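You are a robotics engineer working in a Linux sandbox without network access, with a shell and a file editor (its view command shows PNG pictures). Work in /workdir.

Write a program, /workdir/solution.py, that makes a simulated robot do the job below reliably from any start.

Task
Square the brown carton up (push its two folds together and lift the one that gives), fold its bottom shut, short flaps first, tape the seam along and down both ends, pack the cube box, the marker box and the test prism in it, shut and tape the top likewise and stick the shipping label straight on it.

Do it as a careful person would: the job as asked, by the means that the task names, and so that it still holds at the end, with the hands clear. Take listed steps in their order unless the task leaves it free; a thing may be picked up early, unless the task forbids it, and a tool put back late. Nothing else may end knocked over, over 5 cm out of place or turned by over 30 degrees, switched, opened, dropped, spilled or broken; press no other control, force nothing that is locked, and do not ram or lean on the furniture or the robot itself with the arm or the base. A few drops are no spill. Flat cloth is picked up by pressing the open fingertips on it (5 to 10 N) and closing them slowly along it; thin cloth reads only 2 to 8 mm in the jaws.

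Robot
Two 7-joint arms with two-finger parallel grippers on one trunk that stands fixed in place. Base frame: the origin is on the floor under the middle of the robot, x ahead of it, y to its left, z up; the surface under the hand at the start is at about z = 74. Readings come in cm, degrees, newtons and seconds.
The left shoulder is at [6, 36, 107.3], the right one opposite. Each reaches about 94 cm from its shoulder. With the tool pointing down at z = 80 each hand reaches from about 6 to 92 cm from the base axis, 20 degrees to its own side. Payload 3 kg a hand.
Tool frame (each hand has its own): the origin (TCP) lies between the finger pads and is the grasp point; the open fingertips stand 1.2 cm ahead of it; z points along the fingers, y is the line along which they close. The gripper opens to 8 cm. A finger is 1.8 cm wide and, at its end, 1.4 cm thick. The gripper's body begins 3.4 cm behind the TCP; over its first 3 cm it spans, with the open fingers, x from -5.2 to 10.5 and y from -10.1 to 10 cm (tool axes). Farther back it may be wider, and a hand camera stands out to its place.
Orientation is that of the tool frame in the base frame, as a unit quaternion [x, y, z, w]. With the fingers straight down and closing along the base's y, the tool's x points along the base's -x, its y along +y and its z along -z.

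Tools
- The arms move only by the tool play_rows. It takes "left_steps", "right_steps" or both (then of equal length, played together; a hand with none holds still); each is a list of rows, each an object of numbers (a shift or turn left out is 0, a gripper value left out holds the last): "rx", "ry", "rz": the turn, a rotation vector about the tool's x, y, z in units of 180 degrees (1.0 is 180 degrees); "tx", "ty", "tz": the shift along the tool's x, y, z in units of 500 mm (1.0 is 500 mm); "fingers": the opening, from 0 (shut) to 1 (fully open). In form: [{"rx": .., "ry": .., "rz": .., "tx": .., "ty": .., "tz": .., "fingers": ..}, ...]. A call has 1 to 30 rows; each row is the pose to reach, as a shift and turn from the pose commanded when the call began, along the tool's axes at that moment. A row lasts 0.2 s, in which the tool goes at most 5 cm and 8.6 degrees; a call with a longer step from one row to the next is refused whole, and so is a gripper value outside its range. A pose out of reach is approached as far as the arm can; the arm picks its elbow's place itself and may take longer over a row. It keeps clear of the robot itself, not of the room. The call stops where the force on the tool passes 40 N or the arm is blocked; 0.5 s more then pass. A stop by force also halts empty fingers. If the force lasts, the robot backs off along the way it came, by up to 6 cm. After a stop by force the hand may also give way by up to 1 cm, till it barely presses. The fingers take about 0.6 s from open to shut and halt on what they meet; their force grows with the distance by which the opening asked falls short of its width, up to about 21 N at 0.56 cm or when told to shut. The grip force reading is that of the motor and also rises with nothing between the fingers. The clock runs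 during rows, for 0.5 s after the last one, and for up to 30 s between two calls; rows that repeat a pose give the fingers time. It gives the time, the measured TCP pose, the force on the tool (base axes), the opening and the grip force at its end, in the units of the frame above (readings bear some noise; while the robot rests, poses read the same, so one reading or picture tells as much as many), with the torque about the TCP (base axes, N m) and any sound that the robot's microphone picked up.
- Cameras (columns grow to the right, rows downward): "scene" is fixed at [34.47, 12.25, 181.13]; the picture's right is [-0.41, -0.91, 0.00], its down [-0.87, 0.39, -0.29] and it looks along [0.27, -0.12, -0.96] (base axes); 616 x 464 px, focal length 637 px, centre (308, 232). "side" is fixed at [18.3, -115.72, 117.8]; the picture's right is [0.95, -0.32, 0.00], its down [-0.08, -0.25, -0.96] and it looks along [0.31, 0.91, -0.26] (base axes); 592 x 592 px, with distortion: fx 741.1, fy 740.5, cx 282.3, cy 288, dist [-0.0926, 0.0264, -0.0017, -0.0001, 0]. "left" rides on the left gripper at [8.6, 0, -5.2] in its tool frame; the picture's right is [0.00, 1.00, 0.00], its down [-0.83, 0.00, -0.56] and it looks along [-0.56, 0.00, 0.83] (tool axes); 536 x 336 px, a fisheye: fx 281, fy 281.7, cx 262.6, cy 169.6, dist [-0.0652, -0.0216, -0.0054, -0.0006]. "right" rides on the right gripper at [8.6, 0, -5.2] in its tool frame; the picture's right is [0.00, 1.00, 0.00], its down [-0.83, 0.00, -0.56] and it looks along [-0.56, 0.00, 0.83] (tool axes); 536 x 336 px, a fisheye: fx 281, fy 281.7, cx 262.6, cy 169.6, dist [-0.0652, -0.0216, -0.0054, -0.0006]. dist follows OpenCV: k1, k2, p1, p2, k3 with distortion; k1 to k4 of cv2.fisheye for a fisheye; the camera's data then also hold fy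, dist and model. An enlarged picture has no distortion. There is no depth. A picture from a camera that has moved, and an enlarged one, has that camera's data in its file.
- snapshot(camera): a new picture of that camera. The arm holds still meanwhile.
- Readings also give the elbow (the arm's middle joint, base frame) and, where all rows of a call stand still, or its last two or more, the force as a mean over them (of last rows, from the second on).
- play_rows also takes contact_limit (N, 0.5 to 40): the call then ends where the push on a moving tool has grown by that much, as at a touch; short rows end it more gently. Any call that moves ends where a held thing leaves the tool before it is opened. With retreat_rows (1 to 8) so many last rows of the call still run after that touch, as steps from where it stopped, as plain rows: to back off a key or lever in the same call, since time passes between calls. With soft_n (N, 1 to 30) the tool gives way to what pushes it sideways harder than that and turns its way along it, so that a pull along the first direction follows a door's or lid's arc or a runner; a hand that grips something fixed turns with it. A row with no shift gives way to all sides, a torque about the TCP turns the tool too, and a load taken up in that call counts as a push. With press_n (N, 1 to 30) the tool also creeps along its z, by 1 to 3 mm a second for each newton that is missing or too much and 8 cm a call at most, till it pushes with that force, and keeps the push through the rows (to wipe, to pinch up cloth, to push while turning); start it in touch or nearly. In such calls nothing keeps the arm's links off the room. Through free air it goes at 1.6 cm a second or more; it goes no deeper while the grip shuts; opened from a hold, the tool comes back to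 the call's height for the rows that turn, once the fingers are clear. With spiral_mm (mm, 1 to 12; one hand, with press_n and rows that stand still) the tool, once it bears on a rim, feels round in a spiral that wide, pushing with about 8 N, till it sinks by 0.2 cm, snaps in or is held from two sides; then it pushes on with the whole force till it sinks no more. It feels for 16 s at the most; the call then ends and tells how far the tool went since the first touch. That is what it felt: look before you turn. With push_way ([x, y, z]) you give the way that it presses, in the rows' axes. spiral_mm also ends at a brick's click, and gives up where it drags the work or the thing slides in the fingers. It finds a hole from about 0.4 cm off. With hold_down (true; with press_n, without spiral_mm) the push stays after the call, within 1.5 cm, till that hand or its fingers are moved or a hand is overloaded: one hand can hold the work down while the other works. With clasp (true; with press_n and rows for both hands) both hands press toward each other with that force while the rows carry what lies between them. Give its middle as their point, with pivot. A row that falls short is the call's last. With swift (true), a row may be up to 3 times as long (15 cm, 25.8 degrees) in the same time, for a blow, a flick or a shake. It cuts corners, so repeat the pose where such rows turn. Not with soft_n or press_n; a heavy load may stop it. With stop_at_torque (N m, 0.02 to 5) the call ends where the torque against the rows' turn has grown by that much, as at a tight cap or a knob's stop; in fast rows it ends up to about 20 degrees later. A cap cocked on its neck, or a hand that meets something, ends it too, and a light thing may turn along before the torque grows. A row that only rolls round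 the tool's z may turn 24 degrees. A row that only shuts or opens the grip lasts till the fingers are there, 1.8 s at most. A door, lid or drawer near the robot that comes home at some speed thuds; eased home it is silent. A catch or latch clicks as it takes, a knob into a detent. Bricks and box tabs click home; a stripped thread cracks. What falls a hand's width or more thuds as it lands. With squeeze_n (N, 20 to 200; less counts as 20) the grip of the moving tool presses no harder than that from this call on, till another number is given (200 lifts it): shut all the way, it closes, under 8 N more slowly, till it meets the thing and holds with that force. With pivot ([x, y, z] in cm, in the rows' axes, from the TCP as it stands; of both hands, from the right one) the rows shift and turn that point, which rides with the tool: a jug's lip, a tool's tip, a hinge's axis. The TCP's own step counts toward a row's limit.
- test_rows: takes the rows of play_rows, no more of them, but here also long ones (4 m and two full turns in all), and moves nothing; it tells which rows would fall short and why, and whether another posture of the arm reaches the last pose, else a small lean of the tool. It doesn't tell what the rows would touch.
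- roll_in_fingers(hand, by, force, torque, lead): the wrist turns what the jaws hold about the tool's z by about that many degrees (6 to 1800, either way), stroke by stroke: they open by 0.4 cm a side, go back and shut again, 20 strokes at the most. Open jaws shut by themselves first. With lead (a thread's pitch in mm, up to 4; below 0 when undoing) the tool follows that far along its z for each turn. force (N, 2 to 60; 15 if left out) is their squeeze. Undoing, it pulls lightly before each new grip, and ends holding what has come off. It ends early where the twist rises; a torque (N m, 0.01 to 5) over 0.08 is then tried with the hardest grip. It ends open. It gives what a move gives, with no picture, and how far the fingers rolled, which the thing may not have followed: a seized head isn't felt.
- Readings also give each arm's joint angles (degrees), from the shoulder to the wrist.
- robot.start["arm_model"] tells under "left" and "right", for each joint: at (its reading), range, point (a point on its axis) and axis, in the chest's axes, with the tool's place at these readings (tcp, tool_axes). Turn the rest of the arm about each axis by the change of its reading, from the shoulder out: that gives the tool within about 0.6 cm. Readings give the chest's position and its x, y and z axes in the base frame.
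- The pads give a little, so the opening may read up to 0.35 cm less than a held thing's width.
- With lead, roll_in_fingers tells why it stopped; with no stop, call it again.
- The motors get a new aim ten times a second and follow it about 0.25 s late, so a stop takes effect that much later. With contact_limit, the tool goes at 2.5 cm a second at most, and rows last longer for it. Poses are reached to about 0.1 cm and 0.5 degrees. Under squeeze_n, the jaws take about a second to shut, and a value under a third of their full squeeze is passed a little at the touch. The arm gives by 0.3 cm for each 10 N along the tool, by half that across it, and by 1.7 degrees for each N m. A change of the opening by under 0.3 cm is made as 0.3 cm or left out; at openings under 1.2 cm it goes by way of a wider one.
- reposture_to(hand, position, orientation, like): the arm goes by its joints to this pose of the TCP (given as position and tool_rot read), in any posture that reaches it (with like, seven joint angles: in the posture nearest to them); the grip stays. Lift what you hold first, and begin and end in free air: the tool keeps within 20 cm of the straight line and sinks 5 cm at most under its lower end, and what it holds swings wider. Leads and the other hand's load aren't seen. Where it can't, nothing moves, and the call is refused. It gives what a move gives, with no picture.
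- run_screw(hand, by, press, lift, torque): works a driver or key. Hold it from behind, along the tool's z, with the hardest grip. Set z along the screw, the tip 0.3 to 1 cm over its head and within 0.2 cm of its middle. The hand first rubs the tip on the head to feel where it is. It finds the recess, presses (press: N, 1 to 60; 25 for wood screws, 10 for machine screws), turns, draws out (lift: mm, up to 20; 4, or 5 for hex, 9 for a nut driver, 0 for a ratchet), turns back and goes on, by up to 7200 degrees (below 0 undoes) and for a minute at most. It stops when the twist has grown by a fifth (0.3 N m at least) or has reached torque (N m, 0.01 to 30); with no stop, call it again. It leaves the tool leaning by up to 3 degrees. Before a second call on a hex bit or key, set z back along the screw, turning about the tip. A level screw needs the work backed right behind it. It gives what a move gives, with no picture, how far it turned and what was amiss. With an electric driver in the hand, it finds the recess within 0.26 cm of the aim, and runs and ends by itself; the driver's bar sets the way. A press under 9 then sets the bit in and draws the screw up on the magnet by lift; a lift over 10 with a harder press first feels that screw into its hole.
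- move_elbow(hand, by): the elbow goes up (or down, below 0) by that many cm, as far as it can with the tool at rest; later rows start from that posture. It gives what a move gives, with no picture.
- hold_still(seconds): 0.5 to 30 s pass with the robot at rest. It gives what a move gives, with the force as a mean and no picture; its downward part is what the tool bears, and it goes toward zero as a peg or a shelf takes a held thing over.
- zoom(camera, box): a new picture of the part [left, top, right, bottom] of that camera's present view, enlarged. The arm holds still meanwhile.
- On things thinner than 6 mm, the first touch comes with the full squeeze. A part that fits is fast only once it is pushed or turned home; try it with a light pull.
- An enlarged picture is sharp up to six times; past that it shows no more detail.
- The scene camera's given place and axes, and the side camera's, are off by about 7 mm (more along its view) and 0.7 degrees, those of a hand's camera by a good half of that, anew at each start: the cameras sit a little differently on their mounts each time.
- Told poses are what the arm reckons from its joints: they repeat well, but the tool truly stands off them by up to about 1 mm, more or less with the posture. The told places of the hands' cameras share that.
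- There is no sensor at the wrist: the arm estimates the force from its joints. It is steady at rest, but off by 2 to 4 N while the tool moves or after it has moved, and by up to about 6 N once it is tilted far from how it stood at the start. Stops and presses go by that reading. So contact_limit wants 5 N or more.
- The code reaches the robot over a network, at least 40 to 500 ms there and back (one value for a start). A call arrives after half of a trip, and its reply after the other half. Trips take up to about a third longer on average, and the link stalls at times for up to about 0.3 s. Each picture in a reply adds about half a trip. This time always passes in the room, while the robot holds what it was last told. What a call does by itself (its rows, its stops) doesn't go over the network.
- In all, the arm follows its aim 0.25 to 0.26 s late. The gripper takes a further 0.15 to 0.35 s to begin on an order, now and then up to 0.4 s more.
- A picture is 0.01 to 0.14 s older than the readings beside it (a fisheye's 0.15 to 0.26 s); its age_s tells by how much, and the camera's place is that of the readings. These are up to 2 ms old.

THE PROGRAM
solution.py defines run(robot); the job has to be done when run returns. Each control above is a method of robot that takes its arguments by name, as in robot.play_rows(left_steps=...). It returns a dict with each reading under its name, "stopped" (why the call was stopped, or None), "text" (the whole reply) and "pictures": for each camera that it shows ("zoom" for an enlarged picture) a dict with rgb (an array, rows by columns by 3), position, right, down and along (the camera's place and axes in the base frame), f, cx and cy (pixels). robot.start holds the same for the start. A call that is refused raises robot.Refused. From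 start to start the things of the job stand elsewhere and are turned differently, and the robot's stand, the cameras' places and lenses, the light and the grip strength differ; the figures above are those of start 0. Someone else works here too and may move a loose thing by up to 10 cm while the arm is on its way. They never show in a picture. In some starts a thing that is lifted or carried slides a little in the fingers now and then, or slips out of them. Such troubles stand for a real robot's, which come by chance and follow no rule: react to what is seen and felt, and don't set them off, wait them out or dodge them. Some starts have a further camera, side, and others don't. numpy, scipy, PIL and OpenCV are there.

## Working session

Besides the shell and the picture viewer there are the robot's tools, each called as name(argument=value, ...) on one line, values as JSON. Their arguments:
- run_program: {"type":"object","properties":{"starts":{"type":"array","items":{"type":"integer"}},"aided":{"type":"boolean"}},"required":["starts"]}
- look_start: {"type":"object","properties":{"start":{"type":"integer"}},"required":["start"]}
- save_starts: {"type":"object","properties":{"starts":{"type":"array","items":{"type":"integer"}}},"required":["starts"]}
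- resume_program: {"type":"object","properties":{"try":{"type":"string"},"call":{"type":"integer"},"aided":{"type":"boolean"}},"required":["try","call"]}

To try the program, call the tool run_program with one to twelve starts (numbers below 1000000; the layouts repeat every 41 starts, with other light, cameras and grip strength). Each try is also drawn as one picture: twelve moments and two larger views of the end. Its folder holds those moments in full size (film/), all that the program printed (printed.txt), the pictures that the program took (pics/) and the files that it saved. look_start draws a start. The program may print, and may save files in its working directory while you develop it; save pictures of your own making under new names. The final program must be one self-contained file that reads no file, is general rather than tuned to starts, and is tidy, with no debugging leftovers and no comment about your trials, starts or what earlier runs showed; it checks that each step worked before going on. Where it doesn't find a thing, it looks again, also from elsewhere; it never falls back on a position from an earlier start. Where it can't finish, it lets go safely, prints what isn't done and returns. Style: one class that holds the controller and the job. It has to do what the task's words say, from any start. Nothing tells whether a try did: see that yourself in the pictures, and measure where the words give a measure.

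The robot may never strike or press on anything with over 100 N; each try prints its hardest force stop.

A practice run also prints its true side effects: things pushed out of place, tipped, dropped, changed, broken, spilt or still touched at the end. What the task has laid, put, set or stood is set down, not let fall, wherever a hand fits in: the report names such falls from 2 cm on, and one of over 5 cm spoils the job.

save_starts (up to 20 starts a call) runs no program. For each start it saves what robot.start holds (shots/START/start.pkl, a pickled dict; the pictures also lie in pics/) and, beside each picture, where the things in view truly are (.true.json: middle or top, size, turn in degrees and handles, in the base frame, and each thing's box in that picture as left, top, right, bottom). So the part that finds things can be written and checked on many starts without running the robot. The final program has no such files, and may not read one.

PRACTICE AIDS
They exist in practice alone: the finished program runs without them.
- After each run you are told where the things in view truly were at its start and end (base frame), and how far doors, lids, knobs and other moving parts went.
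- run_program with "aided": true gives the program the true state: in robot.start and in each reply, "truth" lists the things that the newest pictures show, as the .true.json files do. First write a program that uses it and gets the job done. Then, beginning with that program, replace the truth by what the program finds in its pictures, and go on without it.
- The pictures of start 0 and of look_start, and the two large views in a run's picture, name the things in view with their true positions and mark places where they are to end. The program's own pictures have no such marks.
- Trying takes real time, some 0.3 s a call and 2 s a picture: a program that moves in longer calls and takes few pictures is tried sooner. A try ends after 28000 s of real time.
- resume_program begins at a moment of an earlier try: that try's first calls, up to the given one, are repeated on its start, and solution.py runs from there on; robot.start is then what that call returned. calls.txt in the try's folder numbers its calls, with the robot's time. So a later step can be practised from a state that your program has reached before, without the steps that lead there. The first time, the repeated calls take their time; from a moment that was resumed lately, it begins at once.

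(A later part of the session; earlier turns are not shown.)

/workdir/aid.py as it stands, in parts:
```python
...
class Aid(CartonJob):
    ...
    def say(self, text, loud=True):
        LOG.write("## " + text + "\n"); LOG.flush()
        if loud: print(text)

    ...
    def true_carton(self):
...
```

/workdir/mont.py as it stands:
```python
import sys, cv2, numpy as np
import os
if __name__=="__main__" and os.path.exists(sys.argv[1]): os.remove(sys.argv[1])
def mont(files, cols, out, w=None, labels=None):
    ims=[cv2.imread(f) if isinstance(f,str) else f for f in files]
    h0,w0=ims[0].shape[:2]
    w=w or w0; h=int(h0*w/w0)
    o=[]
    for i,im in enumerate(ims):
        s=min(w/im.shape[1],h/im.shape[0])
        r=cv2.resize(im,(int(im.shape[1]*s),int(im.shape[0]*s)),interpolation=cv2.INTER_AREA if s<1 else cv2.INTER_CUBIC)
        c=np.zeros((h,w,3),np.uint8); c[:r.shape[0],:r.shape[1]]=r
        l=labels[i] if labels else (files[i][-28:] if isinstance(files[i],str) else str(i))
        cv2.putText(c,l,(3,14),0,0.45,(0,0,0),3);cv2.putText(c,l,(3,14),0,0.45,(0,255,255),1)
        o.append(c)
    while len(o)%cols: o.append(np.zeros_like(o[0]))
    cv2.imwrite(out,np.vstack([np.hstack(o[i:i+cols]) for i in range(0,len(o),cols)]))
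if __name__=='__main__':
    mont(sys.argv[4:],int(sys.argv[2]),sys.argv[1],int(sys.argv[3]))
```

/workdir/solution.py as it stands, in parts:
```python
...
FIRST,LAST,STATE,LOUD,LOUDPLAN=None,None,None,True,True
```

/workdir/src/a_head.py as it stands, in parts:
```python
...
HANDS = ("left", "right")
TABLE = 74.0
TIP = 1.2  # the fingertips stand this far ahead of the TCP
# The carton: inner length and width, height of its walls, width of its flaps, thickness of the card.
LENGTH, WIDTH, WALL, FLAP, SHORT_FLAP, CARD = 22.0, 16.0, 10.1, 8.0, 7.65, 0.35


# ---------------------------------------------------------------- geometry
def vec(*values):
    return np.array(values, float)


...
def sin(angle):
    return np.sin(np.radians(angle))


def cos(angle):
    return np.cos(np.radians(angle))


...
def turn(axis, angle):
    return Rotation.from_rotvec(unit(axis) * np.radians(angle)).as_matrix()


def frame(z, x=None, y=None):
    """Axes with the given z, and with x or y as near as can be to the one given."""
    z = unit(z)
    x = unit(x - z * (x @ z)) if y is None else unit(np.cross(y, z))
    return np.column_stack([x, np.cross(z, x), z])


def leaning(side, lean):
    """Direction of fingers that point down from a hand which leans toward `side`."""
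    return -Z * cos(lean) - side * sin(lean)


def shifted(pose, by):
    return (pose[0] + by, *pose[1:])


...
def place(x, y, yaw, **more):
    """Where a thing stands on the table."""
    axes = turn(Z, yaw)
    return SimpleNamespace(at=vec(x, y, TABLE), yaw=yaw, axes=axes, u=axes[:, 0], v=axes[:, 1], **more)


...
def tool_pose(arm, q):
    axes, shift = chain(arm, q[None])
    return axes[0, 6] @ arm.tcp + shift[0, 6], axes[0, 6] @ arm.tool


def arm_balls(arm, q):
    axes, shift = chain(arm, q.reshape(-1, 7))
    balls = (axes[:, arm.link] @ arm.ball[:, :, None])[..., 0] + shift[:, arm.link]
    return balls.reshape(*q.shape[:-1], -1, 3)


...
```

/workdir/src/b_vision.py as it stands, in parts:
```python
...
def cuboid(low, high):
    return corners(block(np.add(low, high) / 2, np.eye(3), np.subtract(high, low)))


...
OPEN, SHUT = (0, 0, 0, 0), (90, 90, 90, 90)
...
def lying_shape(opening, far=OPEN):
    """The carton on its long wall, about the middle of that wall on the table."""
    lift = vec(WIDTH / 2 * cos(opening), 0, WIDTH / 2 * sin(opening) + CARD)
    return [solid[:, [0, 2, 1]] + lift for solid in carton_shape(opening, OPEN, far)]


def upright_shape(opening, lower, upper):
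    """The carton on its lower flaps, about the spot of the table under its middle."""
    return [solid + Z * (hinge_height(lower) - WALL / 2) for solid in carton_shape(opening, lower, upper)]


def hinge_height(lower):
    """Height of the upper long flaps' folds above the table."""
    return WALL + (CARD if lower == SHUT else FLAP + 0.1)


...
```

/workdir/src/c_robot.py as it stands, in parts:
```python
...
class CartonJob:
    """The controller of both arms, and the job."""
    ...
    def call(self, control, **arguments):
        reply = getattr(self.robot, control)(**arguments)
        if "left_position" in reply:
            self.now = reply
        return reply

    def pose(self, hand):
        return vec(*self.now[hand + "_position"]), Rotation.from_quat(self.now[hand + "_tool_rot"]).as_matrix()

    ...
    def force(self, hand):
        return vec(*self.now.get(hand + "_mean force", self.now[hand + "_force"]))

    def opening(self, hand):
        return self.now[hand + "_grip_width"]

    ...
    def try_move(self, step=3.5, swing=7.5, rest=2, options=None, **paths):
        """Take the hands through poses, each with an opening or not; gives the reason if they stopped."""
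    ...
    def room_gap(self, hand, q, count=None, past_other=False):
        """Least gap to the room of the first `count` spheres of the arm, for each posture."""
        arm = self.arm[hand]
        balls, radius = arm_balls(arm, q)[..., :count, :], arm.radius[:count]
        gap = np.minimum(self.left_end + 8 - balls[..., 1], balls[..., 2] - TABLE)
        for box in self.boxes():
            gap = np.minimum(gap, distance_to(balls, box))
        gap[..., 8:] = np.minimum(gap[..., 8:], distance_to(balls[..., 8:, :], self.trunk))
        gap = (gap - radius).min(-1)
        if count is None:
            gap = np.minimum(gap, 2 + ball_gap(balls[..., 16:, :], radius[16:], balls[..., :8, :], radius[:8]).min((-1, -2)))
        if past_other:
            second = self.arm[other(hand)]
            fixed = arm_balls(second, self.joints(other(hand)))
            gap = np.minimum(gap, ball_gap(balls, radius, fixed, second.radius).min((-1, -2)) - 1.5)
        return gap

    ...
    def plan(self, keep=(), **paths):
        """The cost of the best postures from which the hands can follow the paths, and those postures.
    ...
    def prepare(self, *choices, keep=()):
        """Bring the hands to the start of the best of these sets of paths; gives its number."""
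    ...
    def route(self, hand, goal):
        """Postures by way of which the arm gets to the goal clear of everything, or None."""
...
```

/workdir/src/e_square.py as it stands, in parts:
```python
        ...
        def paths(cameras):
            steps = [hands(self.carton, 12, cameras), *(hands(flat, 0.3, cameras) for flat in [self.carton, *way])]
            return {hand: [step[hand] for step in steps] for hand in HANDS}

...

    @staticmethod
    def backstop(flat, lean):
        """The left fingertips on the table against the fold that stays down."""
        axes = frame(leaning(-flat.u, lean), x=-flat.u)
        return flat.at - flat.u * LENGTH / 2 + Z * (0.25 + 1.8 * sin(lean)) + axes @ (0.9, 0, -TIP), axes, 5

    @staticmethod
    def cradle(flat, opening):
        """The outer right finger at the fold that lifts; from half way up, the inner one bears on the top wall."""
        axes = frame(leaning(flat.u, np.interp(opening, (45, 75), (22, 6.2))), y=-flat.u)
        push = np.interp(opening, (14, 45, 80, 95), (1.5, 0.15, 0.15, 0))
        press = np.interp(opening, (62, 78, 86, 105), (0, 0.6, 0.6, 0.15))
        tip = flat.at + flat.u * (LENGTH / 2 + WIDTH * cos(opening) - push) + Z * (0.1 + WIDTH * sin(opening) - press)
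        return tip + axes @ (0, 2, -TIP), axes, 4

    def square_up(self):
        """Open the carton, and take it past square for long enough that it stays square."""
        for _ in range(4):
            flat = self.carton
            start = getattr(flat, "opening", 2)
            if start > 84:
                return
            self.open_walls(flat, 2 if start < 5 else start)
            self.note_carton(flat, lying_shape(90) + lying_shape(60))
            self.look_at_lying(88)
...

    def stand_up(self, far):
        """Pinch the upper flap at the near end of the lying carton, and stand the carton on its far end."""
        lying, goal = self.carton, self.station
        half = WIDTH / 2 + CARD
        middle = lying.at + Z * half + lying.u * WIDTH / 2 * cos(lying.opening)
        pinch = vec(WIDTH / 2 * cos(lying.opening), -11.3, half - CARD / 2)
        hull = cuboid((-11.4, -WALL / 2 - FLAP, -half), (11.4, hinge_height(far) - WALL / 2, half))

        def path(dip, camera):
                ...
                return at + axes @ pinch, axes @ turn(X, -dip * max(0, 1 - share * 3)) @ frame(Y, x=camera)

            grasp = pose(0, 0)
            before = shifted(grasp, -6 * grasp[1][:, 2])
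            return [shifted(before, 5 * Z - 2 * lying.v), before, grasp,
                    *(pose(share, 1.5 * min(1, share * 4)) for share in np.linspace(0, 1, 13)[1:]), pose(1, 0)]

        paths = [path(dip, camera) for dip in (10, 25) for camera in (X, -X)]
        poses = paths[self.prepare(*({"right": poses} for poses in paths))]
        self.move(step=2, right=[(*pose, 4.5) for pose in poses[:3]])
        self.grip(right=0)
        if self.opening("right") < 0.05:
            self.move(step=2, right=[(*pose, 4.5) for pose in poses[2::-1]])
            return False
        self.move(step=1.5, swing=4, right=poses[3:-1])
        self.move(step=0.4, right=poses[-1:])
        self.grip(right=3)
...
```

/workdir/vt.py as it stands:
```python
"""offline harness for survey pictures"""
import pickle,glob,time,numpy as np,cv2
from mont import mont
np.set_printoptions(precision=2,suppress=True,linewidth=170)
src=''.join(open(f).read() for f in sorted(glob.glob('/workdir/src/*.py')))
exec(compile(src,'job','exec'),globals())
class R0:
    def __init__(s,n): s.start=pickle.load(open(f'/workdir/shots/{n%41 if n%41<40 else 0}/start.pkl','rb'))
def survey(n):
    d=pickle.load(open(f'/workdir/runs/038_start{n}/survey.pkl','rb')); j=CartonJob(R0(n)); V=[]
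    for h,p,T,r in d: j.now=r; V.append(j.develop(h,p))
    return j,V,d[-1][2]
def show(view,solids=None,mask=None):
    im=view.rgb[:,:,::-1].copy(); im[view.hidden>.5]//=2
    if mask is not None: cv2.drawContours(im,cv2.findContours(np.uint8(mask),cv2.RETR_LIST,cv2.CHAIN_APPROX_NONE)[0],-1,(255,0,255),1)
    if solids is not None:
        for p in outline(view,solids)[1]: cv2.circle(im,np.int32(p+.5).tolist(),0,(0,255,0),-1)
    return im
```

View /workdir/v/a.png

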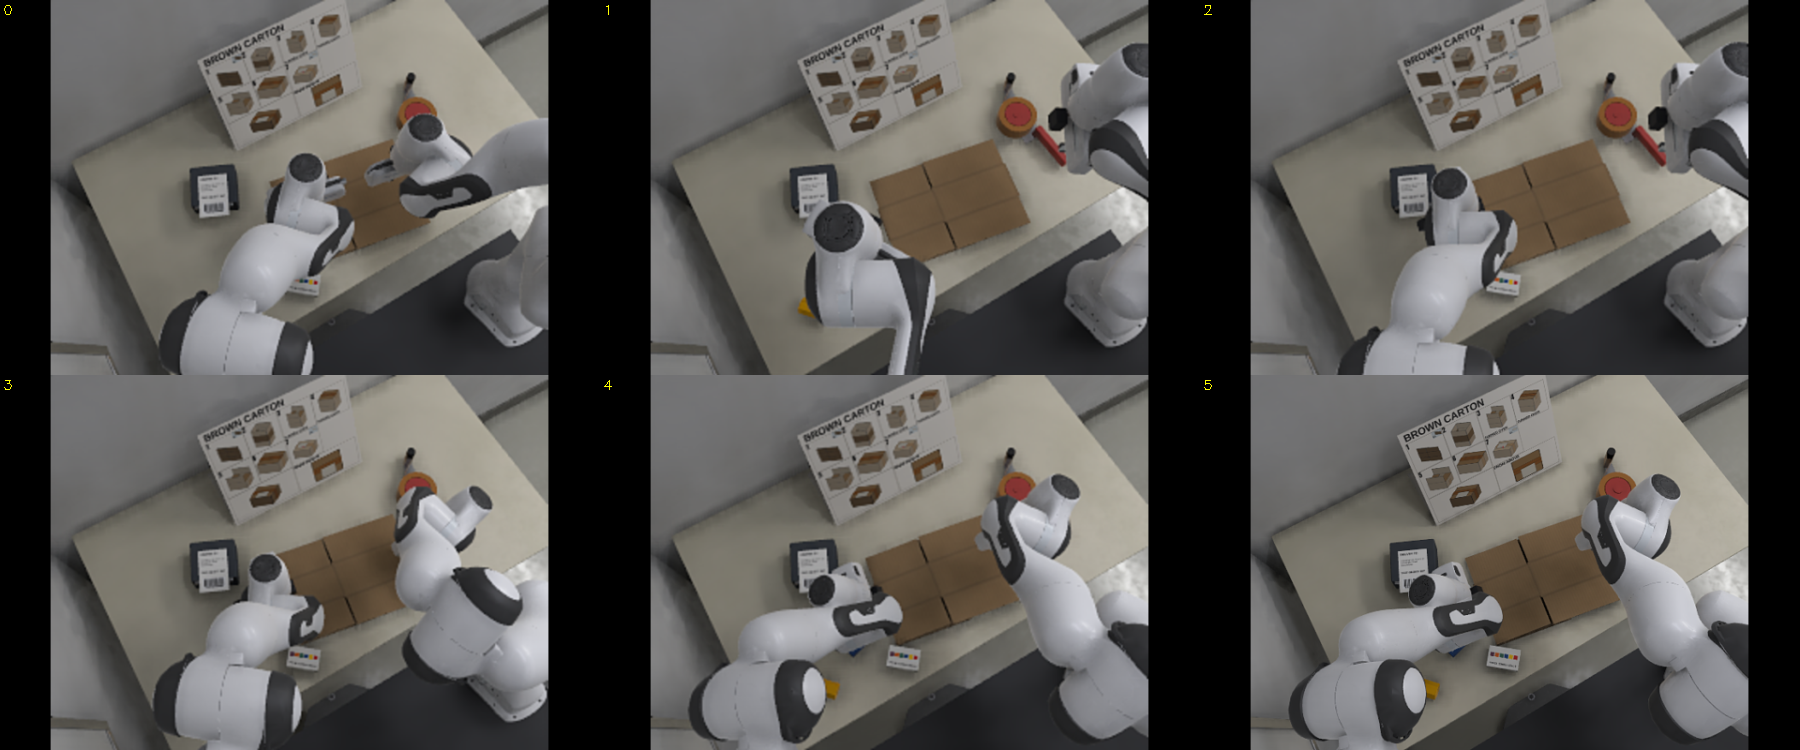

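```bash
cd /workdir && cat > slow.py <<'E'

def _slow(self, step=3.5, swing=7.5, rest=2, options=None, **paths):
    count = max(len(p) for p in paths.values())
    if count < SLOWMIN or self.stage not in SLOWSTAGES: return CartonJob.try_move(self, step, swing, rest, options, **paths)
    for i in range(0, count, SLOWN):
        t = CartonJob.try_move(self, step, swing, 2, options, **{h: (p + [p[-1]] * count)[i:min(i + SLOWN, count)] for h, p in paths.items()})
        for cam in SLOWCAMS:
            try: self.call("snapshot", camera=cam)
            except Exception: pass
        self.say("%d " % i + " ".join("%s%s F%s g%.2f" % (h[0], self.pose(h)[0], self.force(h), self.opening(h)) for h in paths) + " " + self.true_carton())
        if t: return t
Aid.try_move = _slow
SLOWMIN, SLOWN, SLOWCAMS, SLOWSTAGES = 8, 3, ("side", "scene"), (FIRST,)
E
./mk from=039_start34:room first=square last=square slow.py; ls runs/039_start34/pics | head -8
```

```text
resume 039_start34 call 22
000_left.json
000_left.png
000_right.json
000_right.png
000_scene.json
000_scene.png
000_side.json
000_side.png
```

resume_program(try="039_start34", call=22, aided=true)

```text
start 34: the program ran to its end; ended at 181 s after 78 calls; force stops 0; side effects: none; picture: runs/040_start34/film.png
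truly, at the start (base frame, cm): brown carton middle [50.2, -4.2, 74.2], turned -89.0 degrees; cube box middle [31.5, 7.1, 75.5], turned 51.0 degrees; brown carton inside top [45.7, -4.3, 82.3], turned -89.0 degrees; marker box middle [41.9, 14.7, 75.7], turned 106.0 degrees; test prism middle [36.3, 29.3, 75.8], turned -48.0 degrees; shipping label middle [62.5, 16.6, 81.5], turned -114.0 degrees; brown carton back wall middle [50.5, -20.2, 75.1], turned to 178.0 degrees (shut 90.0, open 0.0); label feeder middle [64.9, 15.5, 77.7], turned -114.0 degrees; brown carton back bottom flap middle [41.4, -20.4, 75.1], turned to 0.0 degrees (shut 90.0, open 0.0); brown carton back top flap middle [59.6, -20.0, 75.1], turned to 0.0 degrees (shut 90.0, open 0.0); brown carton right wall middle [50.6, -23.2, 74.5], turned to 2.0 degrees (shut 90.0, open 0.0); brown carton left wall middle [50.1, -1.2, 74.8], turned to 2.0 degrees (shut 90.0, open 0.0); brown carton front bottom flap middle [41.0, -4.4, 74.2], turned to 0.0 degrees (shut 90.0, open 0.0); brown carton front top flap middle [59.3, -4.0, 74.2], turned to 0.0 degrees (shut 90.0, open 0.0); brown carton right bottom flap middle [41.8, -23.4, 74.5], turned to -0.0 degrees (shut 90.0, open 0.0); brown carton right top flap middle [59.3, -23.0, 74.5], turned to -0.0 degrees (shut 90.0, open 0.0)
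truly, at the end (base frame, cm): brown carton middle [46.1, -7.5, 74.2], turned -100.0 degrees; cube box middle [31.5, 7.2, 75.5], turned 52.0 degrees; brown carton inside top [41.7, -6.7, 82.3], turned -100.0 degrees; marker box middle [41.9, 14.7, 75.7], turned 106.0 degrees; test prism middle [36.3, 29.3, 75.8], turned -48.0 degrees; shipping label middle [62.5, 16.6, 81.5], turned -114.0 degrees; brown carton back bottom flap middle [37.1, -5.6, 90.5], turned to 0.0 degrees (shut 90.0, open 0.0); brown carton back wall middle [46.1, -7.2, 90.5], turned to 88.9 degrees (shut 90.0, open 0.0); brown carton left bottom flap middle [39.5, 5.2, 82.4], turned to 0.5 degrees (shut 90.0, open 0.0); brown carton left wall middle [48.1, 3.7, 82.4], turned to 91.1 degrees (shut 90.0, open 0.0); brown carton right bottom flap middle [35.5, -16.8, 82.4], turned to 0.0 degrees (shut 90.0, open 0.0); brown carton right wall middle [44.1, -18.4, 82.4], turned to 91.1 degrees (shut 90.0, open 0.0); brown carton back top flap middle [55.1, -8.8, 90.5], turned to 0.0 degrees (shut 90.0, open 0.0); brown carton right top flap middle [52.7, -19.9, 82.4], turned to 0.0 degrees (shut 90.0, open 0.0); brown carton left top flap middle [56.7, 2.1, 82.4], turned to -0.0 degrees (shut 90.0, open 0.0); red tape gun middle [52.5, -45.7, 76.9], turned 5.0 degrees
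truly, parts that move: brown carton back wall turns from 90 (shut) to 0 (open) degrees: 178 at the start, 45 to 178 on the way, 88.9 at the end; brown carton back bottom flap turns from 90 (shut) to 0 (open) degrees: 0 at the start, 0 to 0 on the way, 0 at the end; brown carton back top flap turns from 90 (shut) to 0 (open) degrees: 0 at the start, 0 to 0 on the way, 0 at the end; brown carton right wall turns from 90 (shut) to 0 (open) degrees: 2 at the start, 2 to 135 on the way, 91.1 at the end; brown carton left wall turns from 90 (shut) to 0 (open) degrees: 2 at the start, 2 to 135 on the way, 91.1 at the end; brown carton front bottom flap turns from 90 (shut) to 0 (open) degrees: 0 at the start, 0 to 0.1 on the way, 0.1 at the end; brown carton front top flap turns from 90 (shut) to 0 (open) degrees: 0 at the start, 0 to 0.1 on the way, 0.1 at the end; brown carton right bottom flap turns from 90 (shut) to 0 (open) degrees: -0 at the start, -0 to -0 on the way, 0 at the end
74.4] y-100 t1 I[41.7, -6.1, 82.5] w[36.7] b-,0,0,0 t0,0,0,0 
12 l[48.3  5.2 75.5] F[-0.3  4.8 -1.4] g5.00 r[ 42.3 -27.7  87.2] F[ 1.7 -2.3  2.6] g4.08 C[46.2, -6.9, 74.4] y-100 t1 I[41.7, -6.3, 82.6] w[45.3] b-,0,0,0 t0,0,0,0 
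15 l[48.3  5.2 75.6] F[-2.1  6.2  0.7] g5.00 r[ 42.7 -25.6  88.9] F[ 0.7 -2.9  4.8] g4.08 C[46.1, -6.9, 74.5] y-100 t2 I[41.7, -6.4, 82.7] w[54.8] b-,0,0,0 t0,0,0,0 
18 l[48.3  5.2 75.6] F[-2.1  6.2  0.7] g5.00 r[ 43.1 -23.4  90.1] F[ 1.1 -2.8  5.2] g4.08 C[46.1, -7.0, 74.5] y-100 t2 I[41.7, -6.5, 82.7] w[64.1] b-,0,0,0 t0,0,0,0 
21 l[48.2  5.2 75.6] F[-1.2  6.5 -0.5] g5.00 r[ 43.5 -21.1  90.9] F[-1.5 -5.  15.8] g4.08 C[46.1, -7.0, 74.5] y-100 t2 I[41.7, -6.5, 82.7] w[72.9] b-,0,0,0 t0,0,0,0 
24 l[48.3  5.4 75.5] F[ 1.9  8.3 -2.7] g5.00 r[ 43.9 -19.4  91.3] F[-4.  -9.4 22.9] g4.08 C[46.2, -6.9, 74.4] y-100 t1 I[41.7, -6.4, 82.6] w[78.3] b-,0,0,0 t0,0,0,0 
0 r[ 44.2 -17.7  91.6] F[-1.5 -2.8 21.9] g4.08 C[46.2, -6.9, 74.2] y-100 t0 I[41.8, -6.1, 82.3] w[82.8] b0,0,0,- t0,0,0,0 
3 r[ 44.6 -15.3  91.8] F[-0.9 -0.3 21. ] g5.04 C[46.2, -6.9, 74.2] y-100 t0 I[41.8, -6.1, 82.3] w[91.6] b0,0,0,- t0,0,0,0 
6 r[ 45.  -12.9  91.5] F[ 1.7  1.1 17.2] g4.00 C[46.2, -6.9, 74.2] y-100 t0 I[41.8, -6.1, 82.3] w[100.5] b0,0,0,- t0,0,0,0 
9 r[ 45.4 -10.6  90.9] F[ 2.1  4.1 14.1] g3.96 C[46.2, -6.9, 74.2] y-100 t0 I[41.8, -6.1, 82.3] w[109.6] b0,0,0,- t0,0,0,0 
12 r[45.8 -8.3 89.8] F[ 1.   4.  10.2] g3.96 C[46.1, -7.4, 74.2] y-100 t0 I[41.7, -6.6, 82.3] w[120.5] b0,0,0,0 t0,0,0,- 
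15 r[46.1 -6.4 88.2] F[1.5 3.4 4.5] g4.00 C[46.0, -7.6, 74.2] y-100 t0 I[41.6, -6.8, 82.3] w[130.3] b0,0,0,0 t0,0,0,- 
18 r[46.3 -5.4 87.3] F[ 0.1 -1.6 10.7] g4.08 C[46.1, -7.5, 74.2] y-100 t0 I[41.7, -6.7, 82.3] w[135.0] b0,0,0,0 t0,0,0,- 
0 r[46.  -6.7 88.3] F[2.2 0.6 1.9] g4.04 C[46.1, -7.5, 74.2] y-100 t0 I[41.7, -6.7, 82.3] w[129.5] b0,0,0,0 t0,0,0,- 
3 r[45.6 -9.2 89.8] F[-0.8  0.9  1.9] g4.04 C[46.1, -7.5, 74.2] y-100 t0 I[41.7, -6.7, 82.3] w[119.0] b0,0,0,0 t0,0,0,- 
6 r[ 45.1 -11.8  90.9] F[1.7 1.2 0.6] g4.04 C[46.1, -7.5, 74.2] y-100 t0 I[41.7, -6.7, 82.3] w[108.6] b0,0,0,0 t0,0,0,- 
9 r[ 44.6 -14.7  91.6] F[0.6 1.4 3.7] g4.08 C[46.1, -7.5, 74.2] y-100 t0 I[41.7, -6.7, 82.3] w[97.8] b0,0,0,0 t0,0,0,- 
12 r[ 44.3 -16.5  91.7] F[0.1 0.2 7.8] g4.08 C[46.1, -7.5, 74.2] y-100 t0 I[41.7, -6.7, 82.3] w[91.2] b0,0,0,0 t0,0,0,- 
saw [46.1 -7.4] y-100.5 o90.8 f[] s0.90 | C[46.1, -7.5, 74.2] y-100 t0 I[41.7, -6.7, 82.3] w[91.1] b-,0,0,0 t-,0,0,-0 
== square call 100 t 180 cpu 2
```

```bash
cd /workdir && tail -3 runs/039_start1/calls.txt | cut -c1-400; cat >> vt.py <<'E'
def load(run,stage,left=None,right=None):
    S=pickle.load(open(glob.glob(f'/workdir/runs/{run}*')[0]+f'/state_{stage}.pkl','rb')); j=CartonJob.__new__(CartonJob); vars(j).update(S)
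    j.now={}
    for h,q in (('left',left),('right',right)):
        setq(j,h,j.arm[h].zero if q is None else q)
    return j
def setq(j,h,q):
    q=np.array(q,float); p,R=tool_pose(j.arm[h],q); j.now[h+'_joint angles']=q; j.now[h+'_position']=p; j.now[h+'_tool_rot']=Rotation.from_matrix(R).as_quat(); j.now[h+'_grip_width']=4; j.aim[h]=(p,R)
E
python - <<'E'
from vt import *
j=load('039_start1','square',[16,-10,8,119,6,64,-37],[6,-17,-4,127,6,66,-59])
print(j.arm['right'].limits.T, j.arm['right'].point)
goal=vec(-63,35,102,154,-128,66,38)
k=j.route('right',goal); print(k)
for f in np.linspace(0,1,9):
    q=k[0]+(k[-1]-k[0])*f; print(q.round(),tool_pose(j.arm['right'],q)[0],tool_pose(j.arm['right'],q)[1][:,2],j.room_gap('right',q[None]), arm_balls(j.arm['right'],q)[[4,9,10,11]].round().tolist())
E
```

```text
37 107.2 s zoom
38 107.6 s zoom
39 110.4 s reposture_to
[[-164.  -99. -164.    6. -164.  -33. -209.]
 [ 164.   99.  164.  174.  164.  179.  119.]] [[  6.   -36.02 107.31]
 [  6.   -36.02 107.31]
 [  7.03 -35.92 138.89]
 [ 15.14 -34.45 138.62]
 [ 51.79 -27.8  126.15]
 [ 51.79 -27.8  126.15]
 [ 60.45 -26.23 115.45]]
[[   6.    -17.     -4.    127.      6.     66.    -59.  ]
 [  -0.17   -9.04   27.11  151.93  -40.88   73.09  -23.88]
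 [ -30.25   10.7    71.82  169.    -97.79  104.48   -4.  ]
 [ -63.     35.    102.    154.   -128.     66.     38.  ]]
[  6. -17.  -4. 127.   6.  66. -59.] [ 53.73 -32.73 114.6 ] [ 0.07  0.12 -0.99] [24.7] [[4.0, -31.0, 140.0], [34.0, -44.0, 137.0], [44.0, -43.0, 134.0], [44.0, -35.0, 135.0]]
[ -3. -10.   9. 130. -11.  66. -47.] [ 52.56 -33.61 106.62] [-0.07 -0.21 -0.98] [17.87] [[8.0, -29.0, 140.0], [38.0, -39.0, 134.0], [47.0, -39.0, 129.0], [45.0, -31.0, 128.0]]
[-11.  -4.  22. 134. -28.  66. -35.] [ 51.31 -34.43 100.16] [-0.12 -0.48 -0.87] [12.91] [[11.0, -29.0, 139.0], [42.0, -35.0, 130.0], [50.0, -34.0, 124.0], [46.0, -28.0, 121.0]]
[-20.   2.  36. 137. -44.  66. -23.] [ 50.37 -34.19  95.04] [-0.05 -0.66 -0.75] [7.3] [[14.0, -29.0, 139.0], [45.0, -31.0, 126.0], [51.0, -30.0, 118.0], [45.0, -25.0, 115.0]]
[-28.   9.  49. 140. -61.  66. -10.] [ 49.88 -32.23  91.14] [ 0.11 -0.73 -0.67] [3.9] [[16.0, -30.0, 138.0], [45.0, -28.0, 122.0], [50.0, -25.0, 114.0], [43.0, -23.0, 110.0]]
[-37.  16.  62. 144. -78.  66.   2.] [ 49.7  -28.28  88.8 ] [ 0.34 -0.68 -0.65] [2.45] [[18.0, -33.0, 138.0], [44.0, -24.0, 120.0], [48.0, -20.0, 111.0], [41.0, -21.0, 108.0]]
[-46.  22.  76. 147. -94.  66.  14.] [ 49.61 -22.59  88.72] [ 0.57 -0.52 -0.64] [0.47] [[19.0, -36.0, 138.0], [42.0, -21.0, 119.0], [44.0, -16.0, 111.0], [38.0, -19.0, 107.0]]
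[ -54.   28.   89.  151. -111.   66.   26.] [ 49.3  -15.97  91.71] [ 0.77 -0.27 -0.58] [3.44] [[19.0, -40.0, 138.0], [38.0, -19.0, 121.0], [40.0, -13.0, 113.0], [35.0, -17.0, 109.0]]
[ -63.   35.  102.  154. -128.   66.   38.] [48.3  -9.67 98.13] [ 0.91  0.02 -0.42] [7.4] [[18.0, -44.0, 137.0], [33.0, -19.0, 124.0], [34.0, -12.0, 117.0], [32.0, -17.0, 112.0]]
```

```bash
cd /workdir && python - <<'E'
import re
p='src/c_robot.py'; s=open(p).read()
s=s.replace("        gap = (gap - radius).min(-1)\n","        gap = np.minimum((gap - radius).min(-1), (arm.limits[3, 1] - 8 - q[..., 3]) / 2)\n")
open(p,'w').write(s)
p='src/e_square.py'; s=open(p).read()
a=s.index('    def stand_up(self, far):'); b=s.index('        poses = paths[self.prepare(')
s=s[:a]+'''    def standing_paths(self, lying, far):
        """Ways for a hand that pinches the upper flap at the near end to stand the carton on its far end."""
        goal, half = self.station, WIDTH / 2 + CARD
        middle = lying.at + Z * half + lying.u * WIDTH / 2 * cos(lying.opening)
        pinch = vec(WIDTH / 2 * cos(lying.opening), -11.3, half - CARD / 2)
        hull = cuboid((-11.4, -WALL / 2 - FLAP, -half), (11.4, hinge_height(far) - WALL / 2, half))

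        def path(dip, camera):
            def pose(share, lift):
                axes = turn(Z, lying.yaw + (goal.yaw - lying.yaw) * share) @ turn(X, -90 * min(1, share * 1.2))
                at = middle + (goal.at - middle) * share
                at[2] = TABLE - (hull @ axes.T)[:, 2].min() + lift
                return at + axes @ pinch, axes @ turn(X, -dip * max(0, 1 - share * 3)) @ frame(Y, x=camera)

            grasp = pose(0, 0)
            before = shifted(grasp, -5 * grasp[1][:, 2])
            return [shifted(before, 4 * Z), before, grasp,
                    *(pose(share, 1.5 * min(1, share * 4)) for share in np.linspace(0, 1, 13)[1:]), pose(1, 0)]

        return [path(dip, camera) for dip in (10, 25) for camera in (X, -X)]

    def stand_up(self, far):
        goal, paths = self.station, self.standing_paths(self.carton, far)
'''+s[b:]
open(p,'w').write(s)
E
cat > /tmp/t3.py <<'E'
import sys; sys.path.insert(0,'/workdir')
from vt import *
from multiprocessing import Pool
j=load('039_start1','square',[16,-10,8,119,6,64,-37],[6,-17,-4,127,6,66,-59]); j.things={}
def f(a):
    x,y,yaw=a; j.station=place(max(52,x-3),-10,-50)
    return [min(999,j.plan(right=p)[0]) for p in j.standing_paths(place(x,y,yaw,opening=90),OPEN)]
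A=[(x,y,yaw) for x in (45,50,55,62,70) for y in (-20,-10,0) for yaw in (-105,-90,-75,-60)]
with Pool(8) as P: R=P.map(f,A)
for i in range(0,len(A),4): print(A[i][:2],' | '.join('%3.0f %3.0f %3.0f %3.0f'%tuple(r) for r in R[i:i+4]))
E
nproc; time python /tmp/t3.py
```

```text
2
(45, -20) 271 426 999 354 | 431 432 678 426 | 999 999 999 999 | 999 999 999 999
(45, -10) 259 999 180 999 | 313 425 192 339 | 600 548 434 437 | 999 999 999 999
(45, 0) 256 999 179 999 | 302 999 179 999 | 266 422 187 397 | 999 999 143 429
(50, -20) 131 467  89 248 | 529 571 420 402 | 999 999 999 999 | 977 999 999 999
(50, -10) 122 999  78 999 | 163 465 110 342 | 999 999 425 422 | 999 999 999 999
(50, 0) 122 999  77 999 | 154 459 102 293 | 128 663  82 362 | 147 999  53 499
(55, -20)  43 450  21 132 | 981 981 155 349 | 999 999 999 999 | 999 999  57  95
(55, -10)  37 999  15 999 |  60 483  31 295 | 175 999  59 430 | 999 999 435 452
(55, 0)  37 999  15 999 |  56 392  27 150 |  45 906  18 255 | 999 999  26 459
(62, -20)   6 218   5  74 |  62 999  30 233 | 999 999 352 456 | 999  37  12  11
(62, -10)   2 160   2 106 |   7 510   3 179 | 348 999  16 282 | 999 999  68  33
(62, 0)   2 999   1 999 |   2 190   2  80 |  15 999   3 202 | 999 999  49 260
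(70, -20)   3  55   2  17 |  29 999   6  52 | 999 999 111 120 | 999   5  12   2
(70, -10)   2  35   1  18 |   5 437   2  56 | 999 999  15  70 | 999  70  14  11
(70, 0)   1 999   1 999 |   2  61   2  18 |  19 999   3  65 | 999 999  17  18
real	0m9.701s
user	0m18.638s
sys	0m0.188s
```

```bash
cd /workdir && python - <<'E'
p='src/e_square.py'; s=open(p).read()
a=s.index('    def standing_paths(self, lying, far):')
s=s[:a]+'''    @staticmethod
    def rolling_paths(start, goal, shape, by, spot, tilt, lean):
        """Both hands' poses to clasp the end walls and roll the carton by a quarter turn about its length.

        `spot` is where they press, across and up from the walls' middle; `tilt` is toward the carton's y at first.
        """
        middle = np.vstack(shape[::3]).mean(0)
        hull = np.vstack(shape) - middle
        paths = {}
        for hand, out in zip(HANDS, (-X, X)):
            tool = turn(X, -tilt) @ frame(leaning(out, lean), x=out)

            def pose(share, lift, off):
                axes = turn(Z, start.yaw + (goal.yaw - start.yaw) * share) @ turn(X, by * share)
                at = (start.at + start.axes @ middle) * (1 - share) + goal.at * share
                at[2] = TABLE - (hull @ axes.T)[:, 2].min() + lift
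                tip = out * (LENGTH / 2 + CARD + off) + vec(0, *spot)
                return at + axes @ (tip + tool @ (0.9, 0, -TIP)), axes @ tool, 4

            paths[hand] = [shifted(pose(0, 0, 6), 9 * Z), pose(0, 0, 2.5), pose(0, 0, 0.6), pose(0, 0, -SQUEEZE), pose(0, 1, -SQUEEZE),
                           *(pose(share, 1, -SQUEEZE) for share in np.linspace(0, 1, 13)[1:]),
                           pose(1, 0, -SQUEEZE), pose(1, 0, 2), shifted(pose(1, 0, 6), 9 * Z)]
        return paths
'''
open(p,'w').write(s)
p='src/a_head.py'; s=open(p).read()
s=s.replace("7.65, 0.35\n","7.65, 0.35\nSQUEEZE = 0.3  # each hand aims this far into a wall that it clasps\n")
open(p,'w').write(s)
E
cat > /tmp/t3.py <<'E'
import sys; sys.path.insert(0,'/workdir')
from vt import *
from multiprocessing import Pool
j=load('039_start1','square',[16,-10,8,119,6,64,-37],[6,-17,-4,127,6,66,-59]); j.things={}
def f(a):
    x,y,yaw=a; g=place(max(52,x-3),-10,-50)
    return [min(999,j.plan(**j.rolling_paths(place(x,y,yaw),g,lying_shape(90),by,(0,2),tilt,45))[0]) for by,tilt in ((90,35),(90,20),(-90,-55))]
A=[(x,y,yaw) for x in (42,50,60,70) for y in (-20,-10,0) for yaw in (-105,-90,-75,-60)]
with Pool(2) as P: R=P.map(f,A)
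for i in range(0,len(A),4): print(A[i][:2],' | '.join('%3.0f %3.0f %3.0f'%tuple(r) for r in R[i:i+4]))
def f(a):
    g=place(*a)
    return [min(999,j.plan(**j.rolling_paths(g,g,sh,-90,spot,tilt,45))[0]) for sh,spot,tilt in ((upright_shape(90,OPEN,SHUT),(-2,0),-55),(lying_shape(90,SHUT),(-2,4),-60),(lying_shape(90,SHUT),(-2,4),-50))]
A=[(x,y,yaw) for x in (45,52,60,70) for y in (-20,-10) for yaw in (-90,-70,-50)]
with Pool(2) as P: R=P.map(f,A)
for i in range(0,len(A),3): print(A[i][:2],' | '.join('%3.0f %3.0f %3.0f'%tuple(r) for r in R[i:i+3]))
E
time python /tmp/t3.py
```

```text
(42, -20) 169 204  51 | 260 260 758 |  45  60 148 |  69  61 137
(42, -10) 249 385 555 | 255 449 386 |  84 128 999 | 179 187 155
(42, 0) 235 491 999 | 244 473 200 | 238 463 999 | 266 412 694
(50, -20) 158 136  76 | 251 290 251 | 242  67 180 |  41  59 136
(50, -10) 231 287  87 | 242 386  34 | 234  73 999 |  90  92 137
(50, 0) 233 460 587 | 250 465  53 | 278 459 582 | 231 259 395
(60, -20) 137 107 465 | 123 147 469 | 237 187 726 | 999  13 388
(60, -10) 245 224 567 | 234 293 399 | 241 321 881 |  69  27 534
(60, 0) 242 323 655 | 236 330 472 | 247 327 432 | 999  93 999
(70, -20) 999 999 999 |  54  61 999 | 999 121 999 | 999 999 999
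(70, -10) 999 171 999 |  64 155 999 | 999 200 999 | 999 999 999
(70, 0) 999 204 999 |  51 200 999 | 999 209 999 | 999 999 999
(45, -20) 501 999 211 |  31  39  30 | 162 174 147
(45, -10) 208 501  26 | 106 245 224 | 293 269 260
(52, -20) 107 447  17 |  19  19 230 |  55  52 137
(52, -10)  27 133  16 | 423 380 532 | 164 147 261
(60, -20)  12  20   7 | 130 187 188 | 714 999 999
(60, -10)  12  20   7 | 439 999 271 | 706 999 999
(70, -20)   5 623 561 | 999 999 999 | 999 999 999
(70, -10)   5  11  87 | 911 999 999 | 999 999 999
real	0m23.355s
user	0m43.531s
sys	0m1.934s
```

```bash
cd /workdir && python - <<'E'
p='src/e_square.py'; s=open(p).read()
s=s.replace("def rolling_paths(start, goal, shape, by, spot, tilt, lean):","def rolling_paths(start, goal, shape, by, spot, tilt, lean, camera=1):")
s=s.replace("frame(leaning(out, lean), x=out)\n\n            def pose(share, lift, off)","frame(leaning(out, lean), x=camera * (out * cos(lean) - Z * sin(lean)))\n\n            def pose(share, lift, off)")
s=s.replace("tool @ (0.9, 0, -TIP)), axes @ tool, 4","tool @ (0.9 * camera, 0, -TIP)), axes @ tool, 4")
open(p,'w').write(s)
E
cat > /tmp/t3.py <<'E'
import sys; sys.path.insert(0,'/workdir')
from vt import *
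from multiprocessing import Pool
j=load('039_start1','square',[16,-10,8,119,6,64,-37],[6,-17,-4,127,6,66,-59]); j.things={}
def f(a):
    x,y,yaw,lean,cam=a; g=place(x,y,yaw); o=''
    for by,tilt in ((90,35),(-90,-55)):
        P=j.rolling_paths(g,g,lying_shape(90),by,(0,2),tilt,lean,cam)
        o+='%3.0f,%3.0f '%tuple(min(999,j.plan(**{h:P[h]})[0]) for h in HANDS)
    return o
for lean,cam in ((45,1),(60,1),(60,-1),(75,-1),(88,-1)):
  print(lean,cam)
  A=[(x,y,yaw,lean,cam) for x in (48,58,68) for y in (-10,) for yaw in (-105,-90,-70,-50)]
  with Pool(2) as P: R=P.map(f,A)
  for i in range(0,len(A),4): print(A[i][:2],'| '.join(R[i:i+4]))
E
time python /tmp/t3.py
```

```text
45 1
(48, -10)   3,288   4,409 |  17, 10  18, 19 | 362,  1 386,  2 | 253,  1 229,  2 
(58, -10)   2, 13   3, 12 |   6,  4   8,  4 | 493,  1 670,  2 |  86,999  63,758 
(68, -10) 999,  4 682,  6 |   2,  2   4,  2 | 249,999 405,874 |  29,999  45,999 
60 1
(48, -10)   3, 21   4,204 |   7, 12  10,  7 | 924,  1 999,  2 | 626,  1 517,  2 
(58, -10)   2, 10   2,  8 |   4,  2   4,  3 | 517,  1 425,  2 | 397,999 436,641 
(68, -10)   2,  3   7,  4 |   2,  1   2,  2 |  17,999  16,442 | 391,999 999,999 
60 -1
(48, -10)   1, 58   1, 25 |   1,  2   1,  1 | 673,  1 999,  1 | 506,  1 509,  1 
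(58, -10)   1,  1   1,  1 |   1,  1   1,  1 | 173,  1  18,  1 | 335,999 438,591 
(68, -10)   1,  1   7,  1 |   1,  1   1,  1 |  10,999   7,457 | 335,999 999,999 
75 -1
(48, -10)   1, 29   1,  8 |   1,  1   1,  1 |  21,  1   9,  1 | 999,  1 999,  1 
(58, -10)   1,  1   1,  1 |   1,  1   1,  1 |   1,  1   1,  1 | 868,999 999,461 
(68, -10)   1,  1   1,  1 |   1,  1   1,  1 |   1,  2   1,145 | 490,999 999,999 
88 -1
(48, -10)   1,  3   1,  1 |   1,  1   1,  1 |  11,  1   2,  1 | 329,  1 330,  1 
(58, -10)   1,  1   1,  1 |   1,  1   1,  1 |   1,  1   1,  1 |  49,999  11,999 
(68, -10)   1,  1   1,  1 |   1,  1   1,  1 |   1,  2   1,  2 |   7,999   4,999 
real	0m10.289s
user	0m19.473s
sys	0m0.154s
```

```bash
cd /workdir && python - <<'E'
p='src/e_square.py'; s=open(p).read()
s=s.replace("spot, tilt, lean, camera=1):","spot, tilts, lean):")
s=s.replace("for hand, out in zip(HANDS, (-X, X)):\n            tool","camera = 1 if lean < 58 else -1\n        for hand, out, tilt in zip(HANDS, (-X, X), tilts):\n            tool")
open(p,'w').write(s)
E
cat > /tmp/t3.py <<'E'
import sys; sys.path.insert(0,'/workdir')
from vt import *
from multiprocessing import Pool
j=load('039_start1','square',[16,-10,8,119,6,64,-37],[6,-17,-4,127,6,66,-59]); j.things={}
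def f(a):
    x,y,lean,t=a; g=place(x,y,-50); s=place(x,-18,-88); o=''
    for sh,spot in ((upright_shape(90,OPEN,OPEN),(0,1)),(upright_shape(90,SHUT,OPEN),(0,2))):
        P=j.rolling_paths(s,g,sh,0,spot,(t,-t),lean)
        o+='%3.0f,%3.0f '%tuple(min(999,j.plan(**{h:P[h]})[0]) for h in HANDS)
    return o
for lean in (40,48,60):
  print(lean)
  A=[(x,y,lean,t) for x,y in ((47,-10),(54,-6),(54,-16),(62,-10),(69,-10)) for t in (0,20,35,50)]
  with Pool(2) as P: R=P.map(f,A)
  for i in range(0,len(A),4): print(A[i][:2],'| '.join(R[i:i+4]))
def f(a):
    g=place(*a)
    return [min(999,j.plan(**j.rolling_paths(g,g,sh,by,spot,(tilt,tilt),66))[0]) for sh,by,spot,tilt in ((lying_shape(90),90,(0,4),40),(upright_shape(90,OPEN,SHUT),-90,(-4,0),-50),(lying_shape(90,SHUT),-90,(-2,4),-60))]
A=[(x,y,yaw) for x in (42,47,54,62,70) for y in (-20,-10,0) for yaw in (-105,-90,-80,-70,-60)]
with Pool(2) as P: R=P.map(f,A)
for i in range(0,len(A),5): print(A[i][:2],' | '.join('%3.0f %3.0f %3.0f'%tuple(r) for r in R[i:i+5]))
E
time python /tmp/t3.py
```

```text
40
(47, -10)   3,  1   4,  1 |   1,  1   1,  1 |   2,  3   1,  3 |   2, 17   1, 14 
(54, -6)   1,  1   1,  1 |   1,  1   1,  1 |   1,  1   1,  2 |   1,  2   1,  3 
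(54, -16)   1,  1   2,  1 |   1,  1   1,  1 |   1,  1   1,  2 |   1,  2   1,  3 
(62, -10)   1,  1   1,  1 |   1,  1   1,  1 |   1,  1   1,  1 |   1,  2   1,  2 
(69, -10)   1,568   1,569 |   1,  1   1,  1 |   1,  1   1,  1 |   1,  2  28,  2 
48
(47, -10)   4,  1  14,  1 |   1,  1   2,  1 |   2,  2   2,  2 |   4,  7   2,  6 
(54, -6)   2,  1   4,  1 |   1,  1   1,  1 |   1,  1   1,  2 |   1,  2   1,  2 
(54, -16)   2,  1   5,  1 |   1,  1   1,  1 |   1,  1   1,  2 |   1,  2   1,  2 
(62, -10)   1,  1   1,  1 |   1,  1   1,  1 |   1,  1   1,  1 |   1,  2   1,  2 
(69, -10)   1,822   1,709 |   1,111   1, 69 |   1,  1   1,  1 |   1,  2   1,  2 
60
(47, -10) 138,  1 660,  1 |   9,  1  13,  1 |   7,  1   7,  1 |  10,  1  11,  1 
(54, -6)  10,  1  15,  1 |   1,  1   1,  1 |   2,  1   1,  1 |   2,  1   1,  1 
(54, -16)  14,  1 320,  1 |   5,  1   8,  1 |   1,  1   1,  1 |   1,  1   1,  1 
(62, -10)   4, 56   8, 43 |   1,  1   1,  1 |   1,  1   1,  1 |   1,  1   1,  1 
(69, -10)   1,999   2,999 |   1,567   1,566 |   1,290   1,318 |   4, 47   2,133 
(42, -20) 180 999  71 |   9   9   4 | 294 999 999 | 999 999 999 | 671 672 999
(42, -10) 999 874 236 |  50  50  30 |  44  46  45 | 762 999 999 | 999 999 999
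(42, 0) 285 168  71 |  98  95  54 | 418 813 185 | 999 999 754 | 999 999 999
(47, -20)  43  43  26 |   2   2   2 |  18  17  17 | 999 999 999 | 598 699 999
(47, -10) 233 309  60 |   5   5   2 |  13  13  10 | 367 999 999 | 999 999 999
(47, 0)  51  60  36 |  14  14   5 |  49  45  31 | 121 159  78 | 909 999 999
(54, -20)   3   3   2 |   2   2   2 |   8   7   7 | 591 999 999 | 721 999 999
(54, -10)  13  11   4 |   2   1   1 |   2   2   2 |  17  17  16 | 999 999 999
(54, 0)   6   7   4 |   2   1   1 |   3   3   2 |  16  17  14 | 224 228 159
(62, -20)   2   2   2 |   2   2   2 |   3   2   2 | 132 133 138 | 999 999 999
(62, -10)   2   1   2 |   2   1   2 |   2   2   2 |   8   7   8 | 999 999 999
(62, 0)   2   2   2 |   2   1   1 |   2   1   2 |   2   2   2 | 999 105 479
(70, -20) 999 460 999 |   3   2   2 |   3   2 337 | 999 895 999 | 999 999 999
(70, -10)  49   6 565 |   2   2   2 |   3   2   5 | 999 712 999 | 999 999 999
(70, 0)   3   2 681 |   2   2   2 |   2   2   3 | 999 556 999 | 999 999 999
real	0m33.054s
user	0m59.318s
sys	0m1.807s
```

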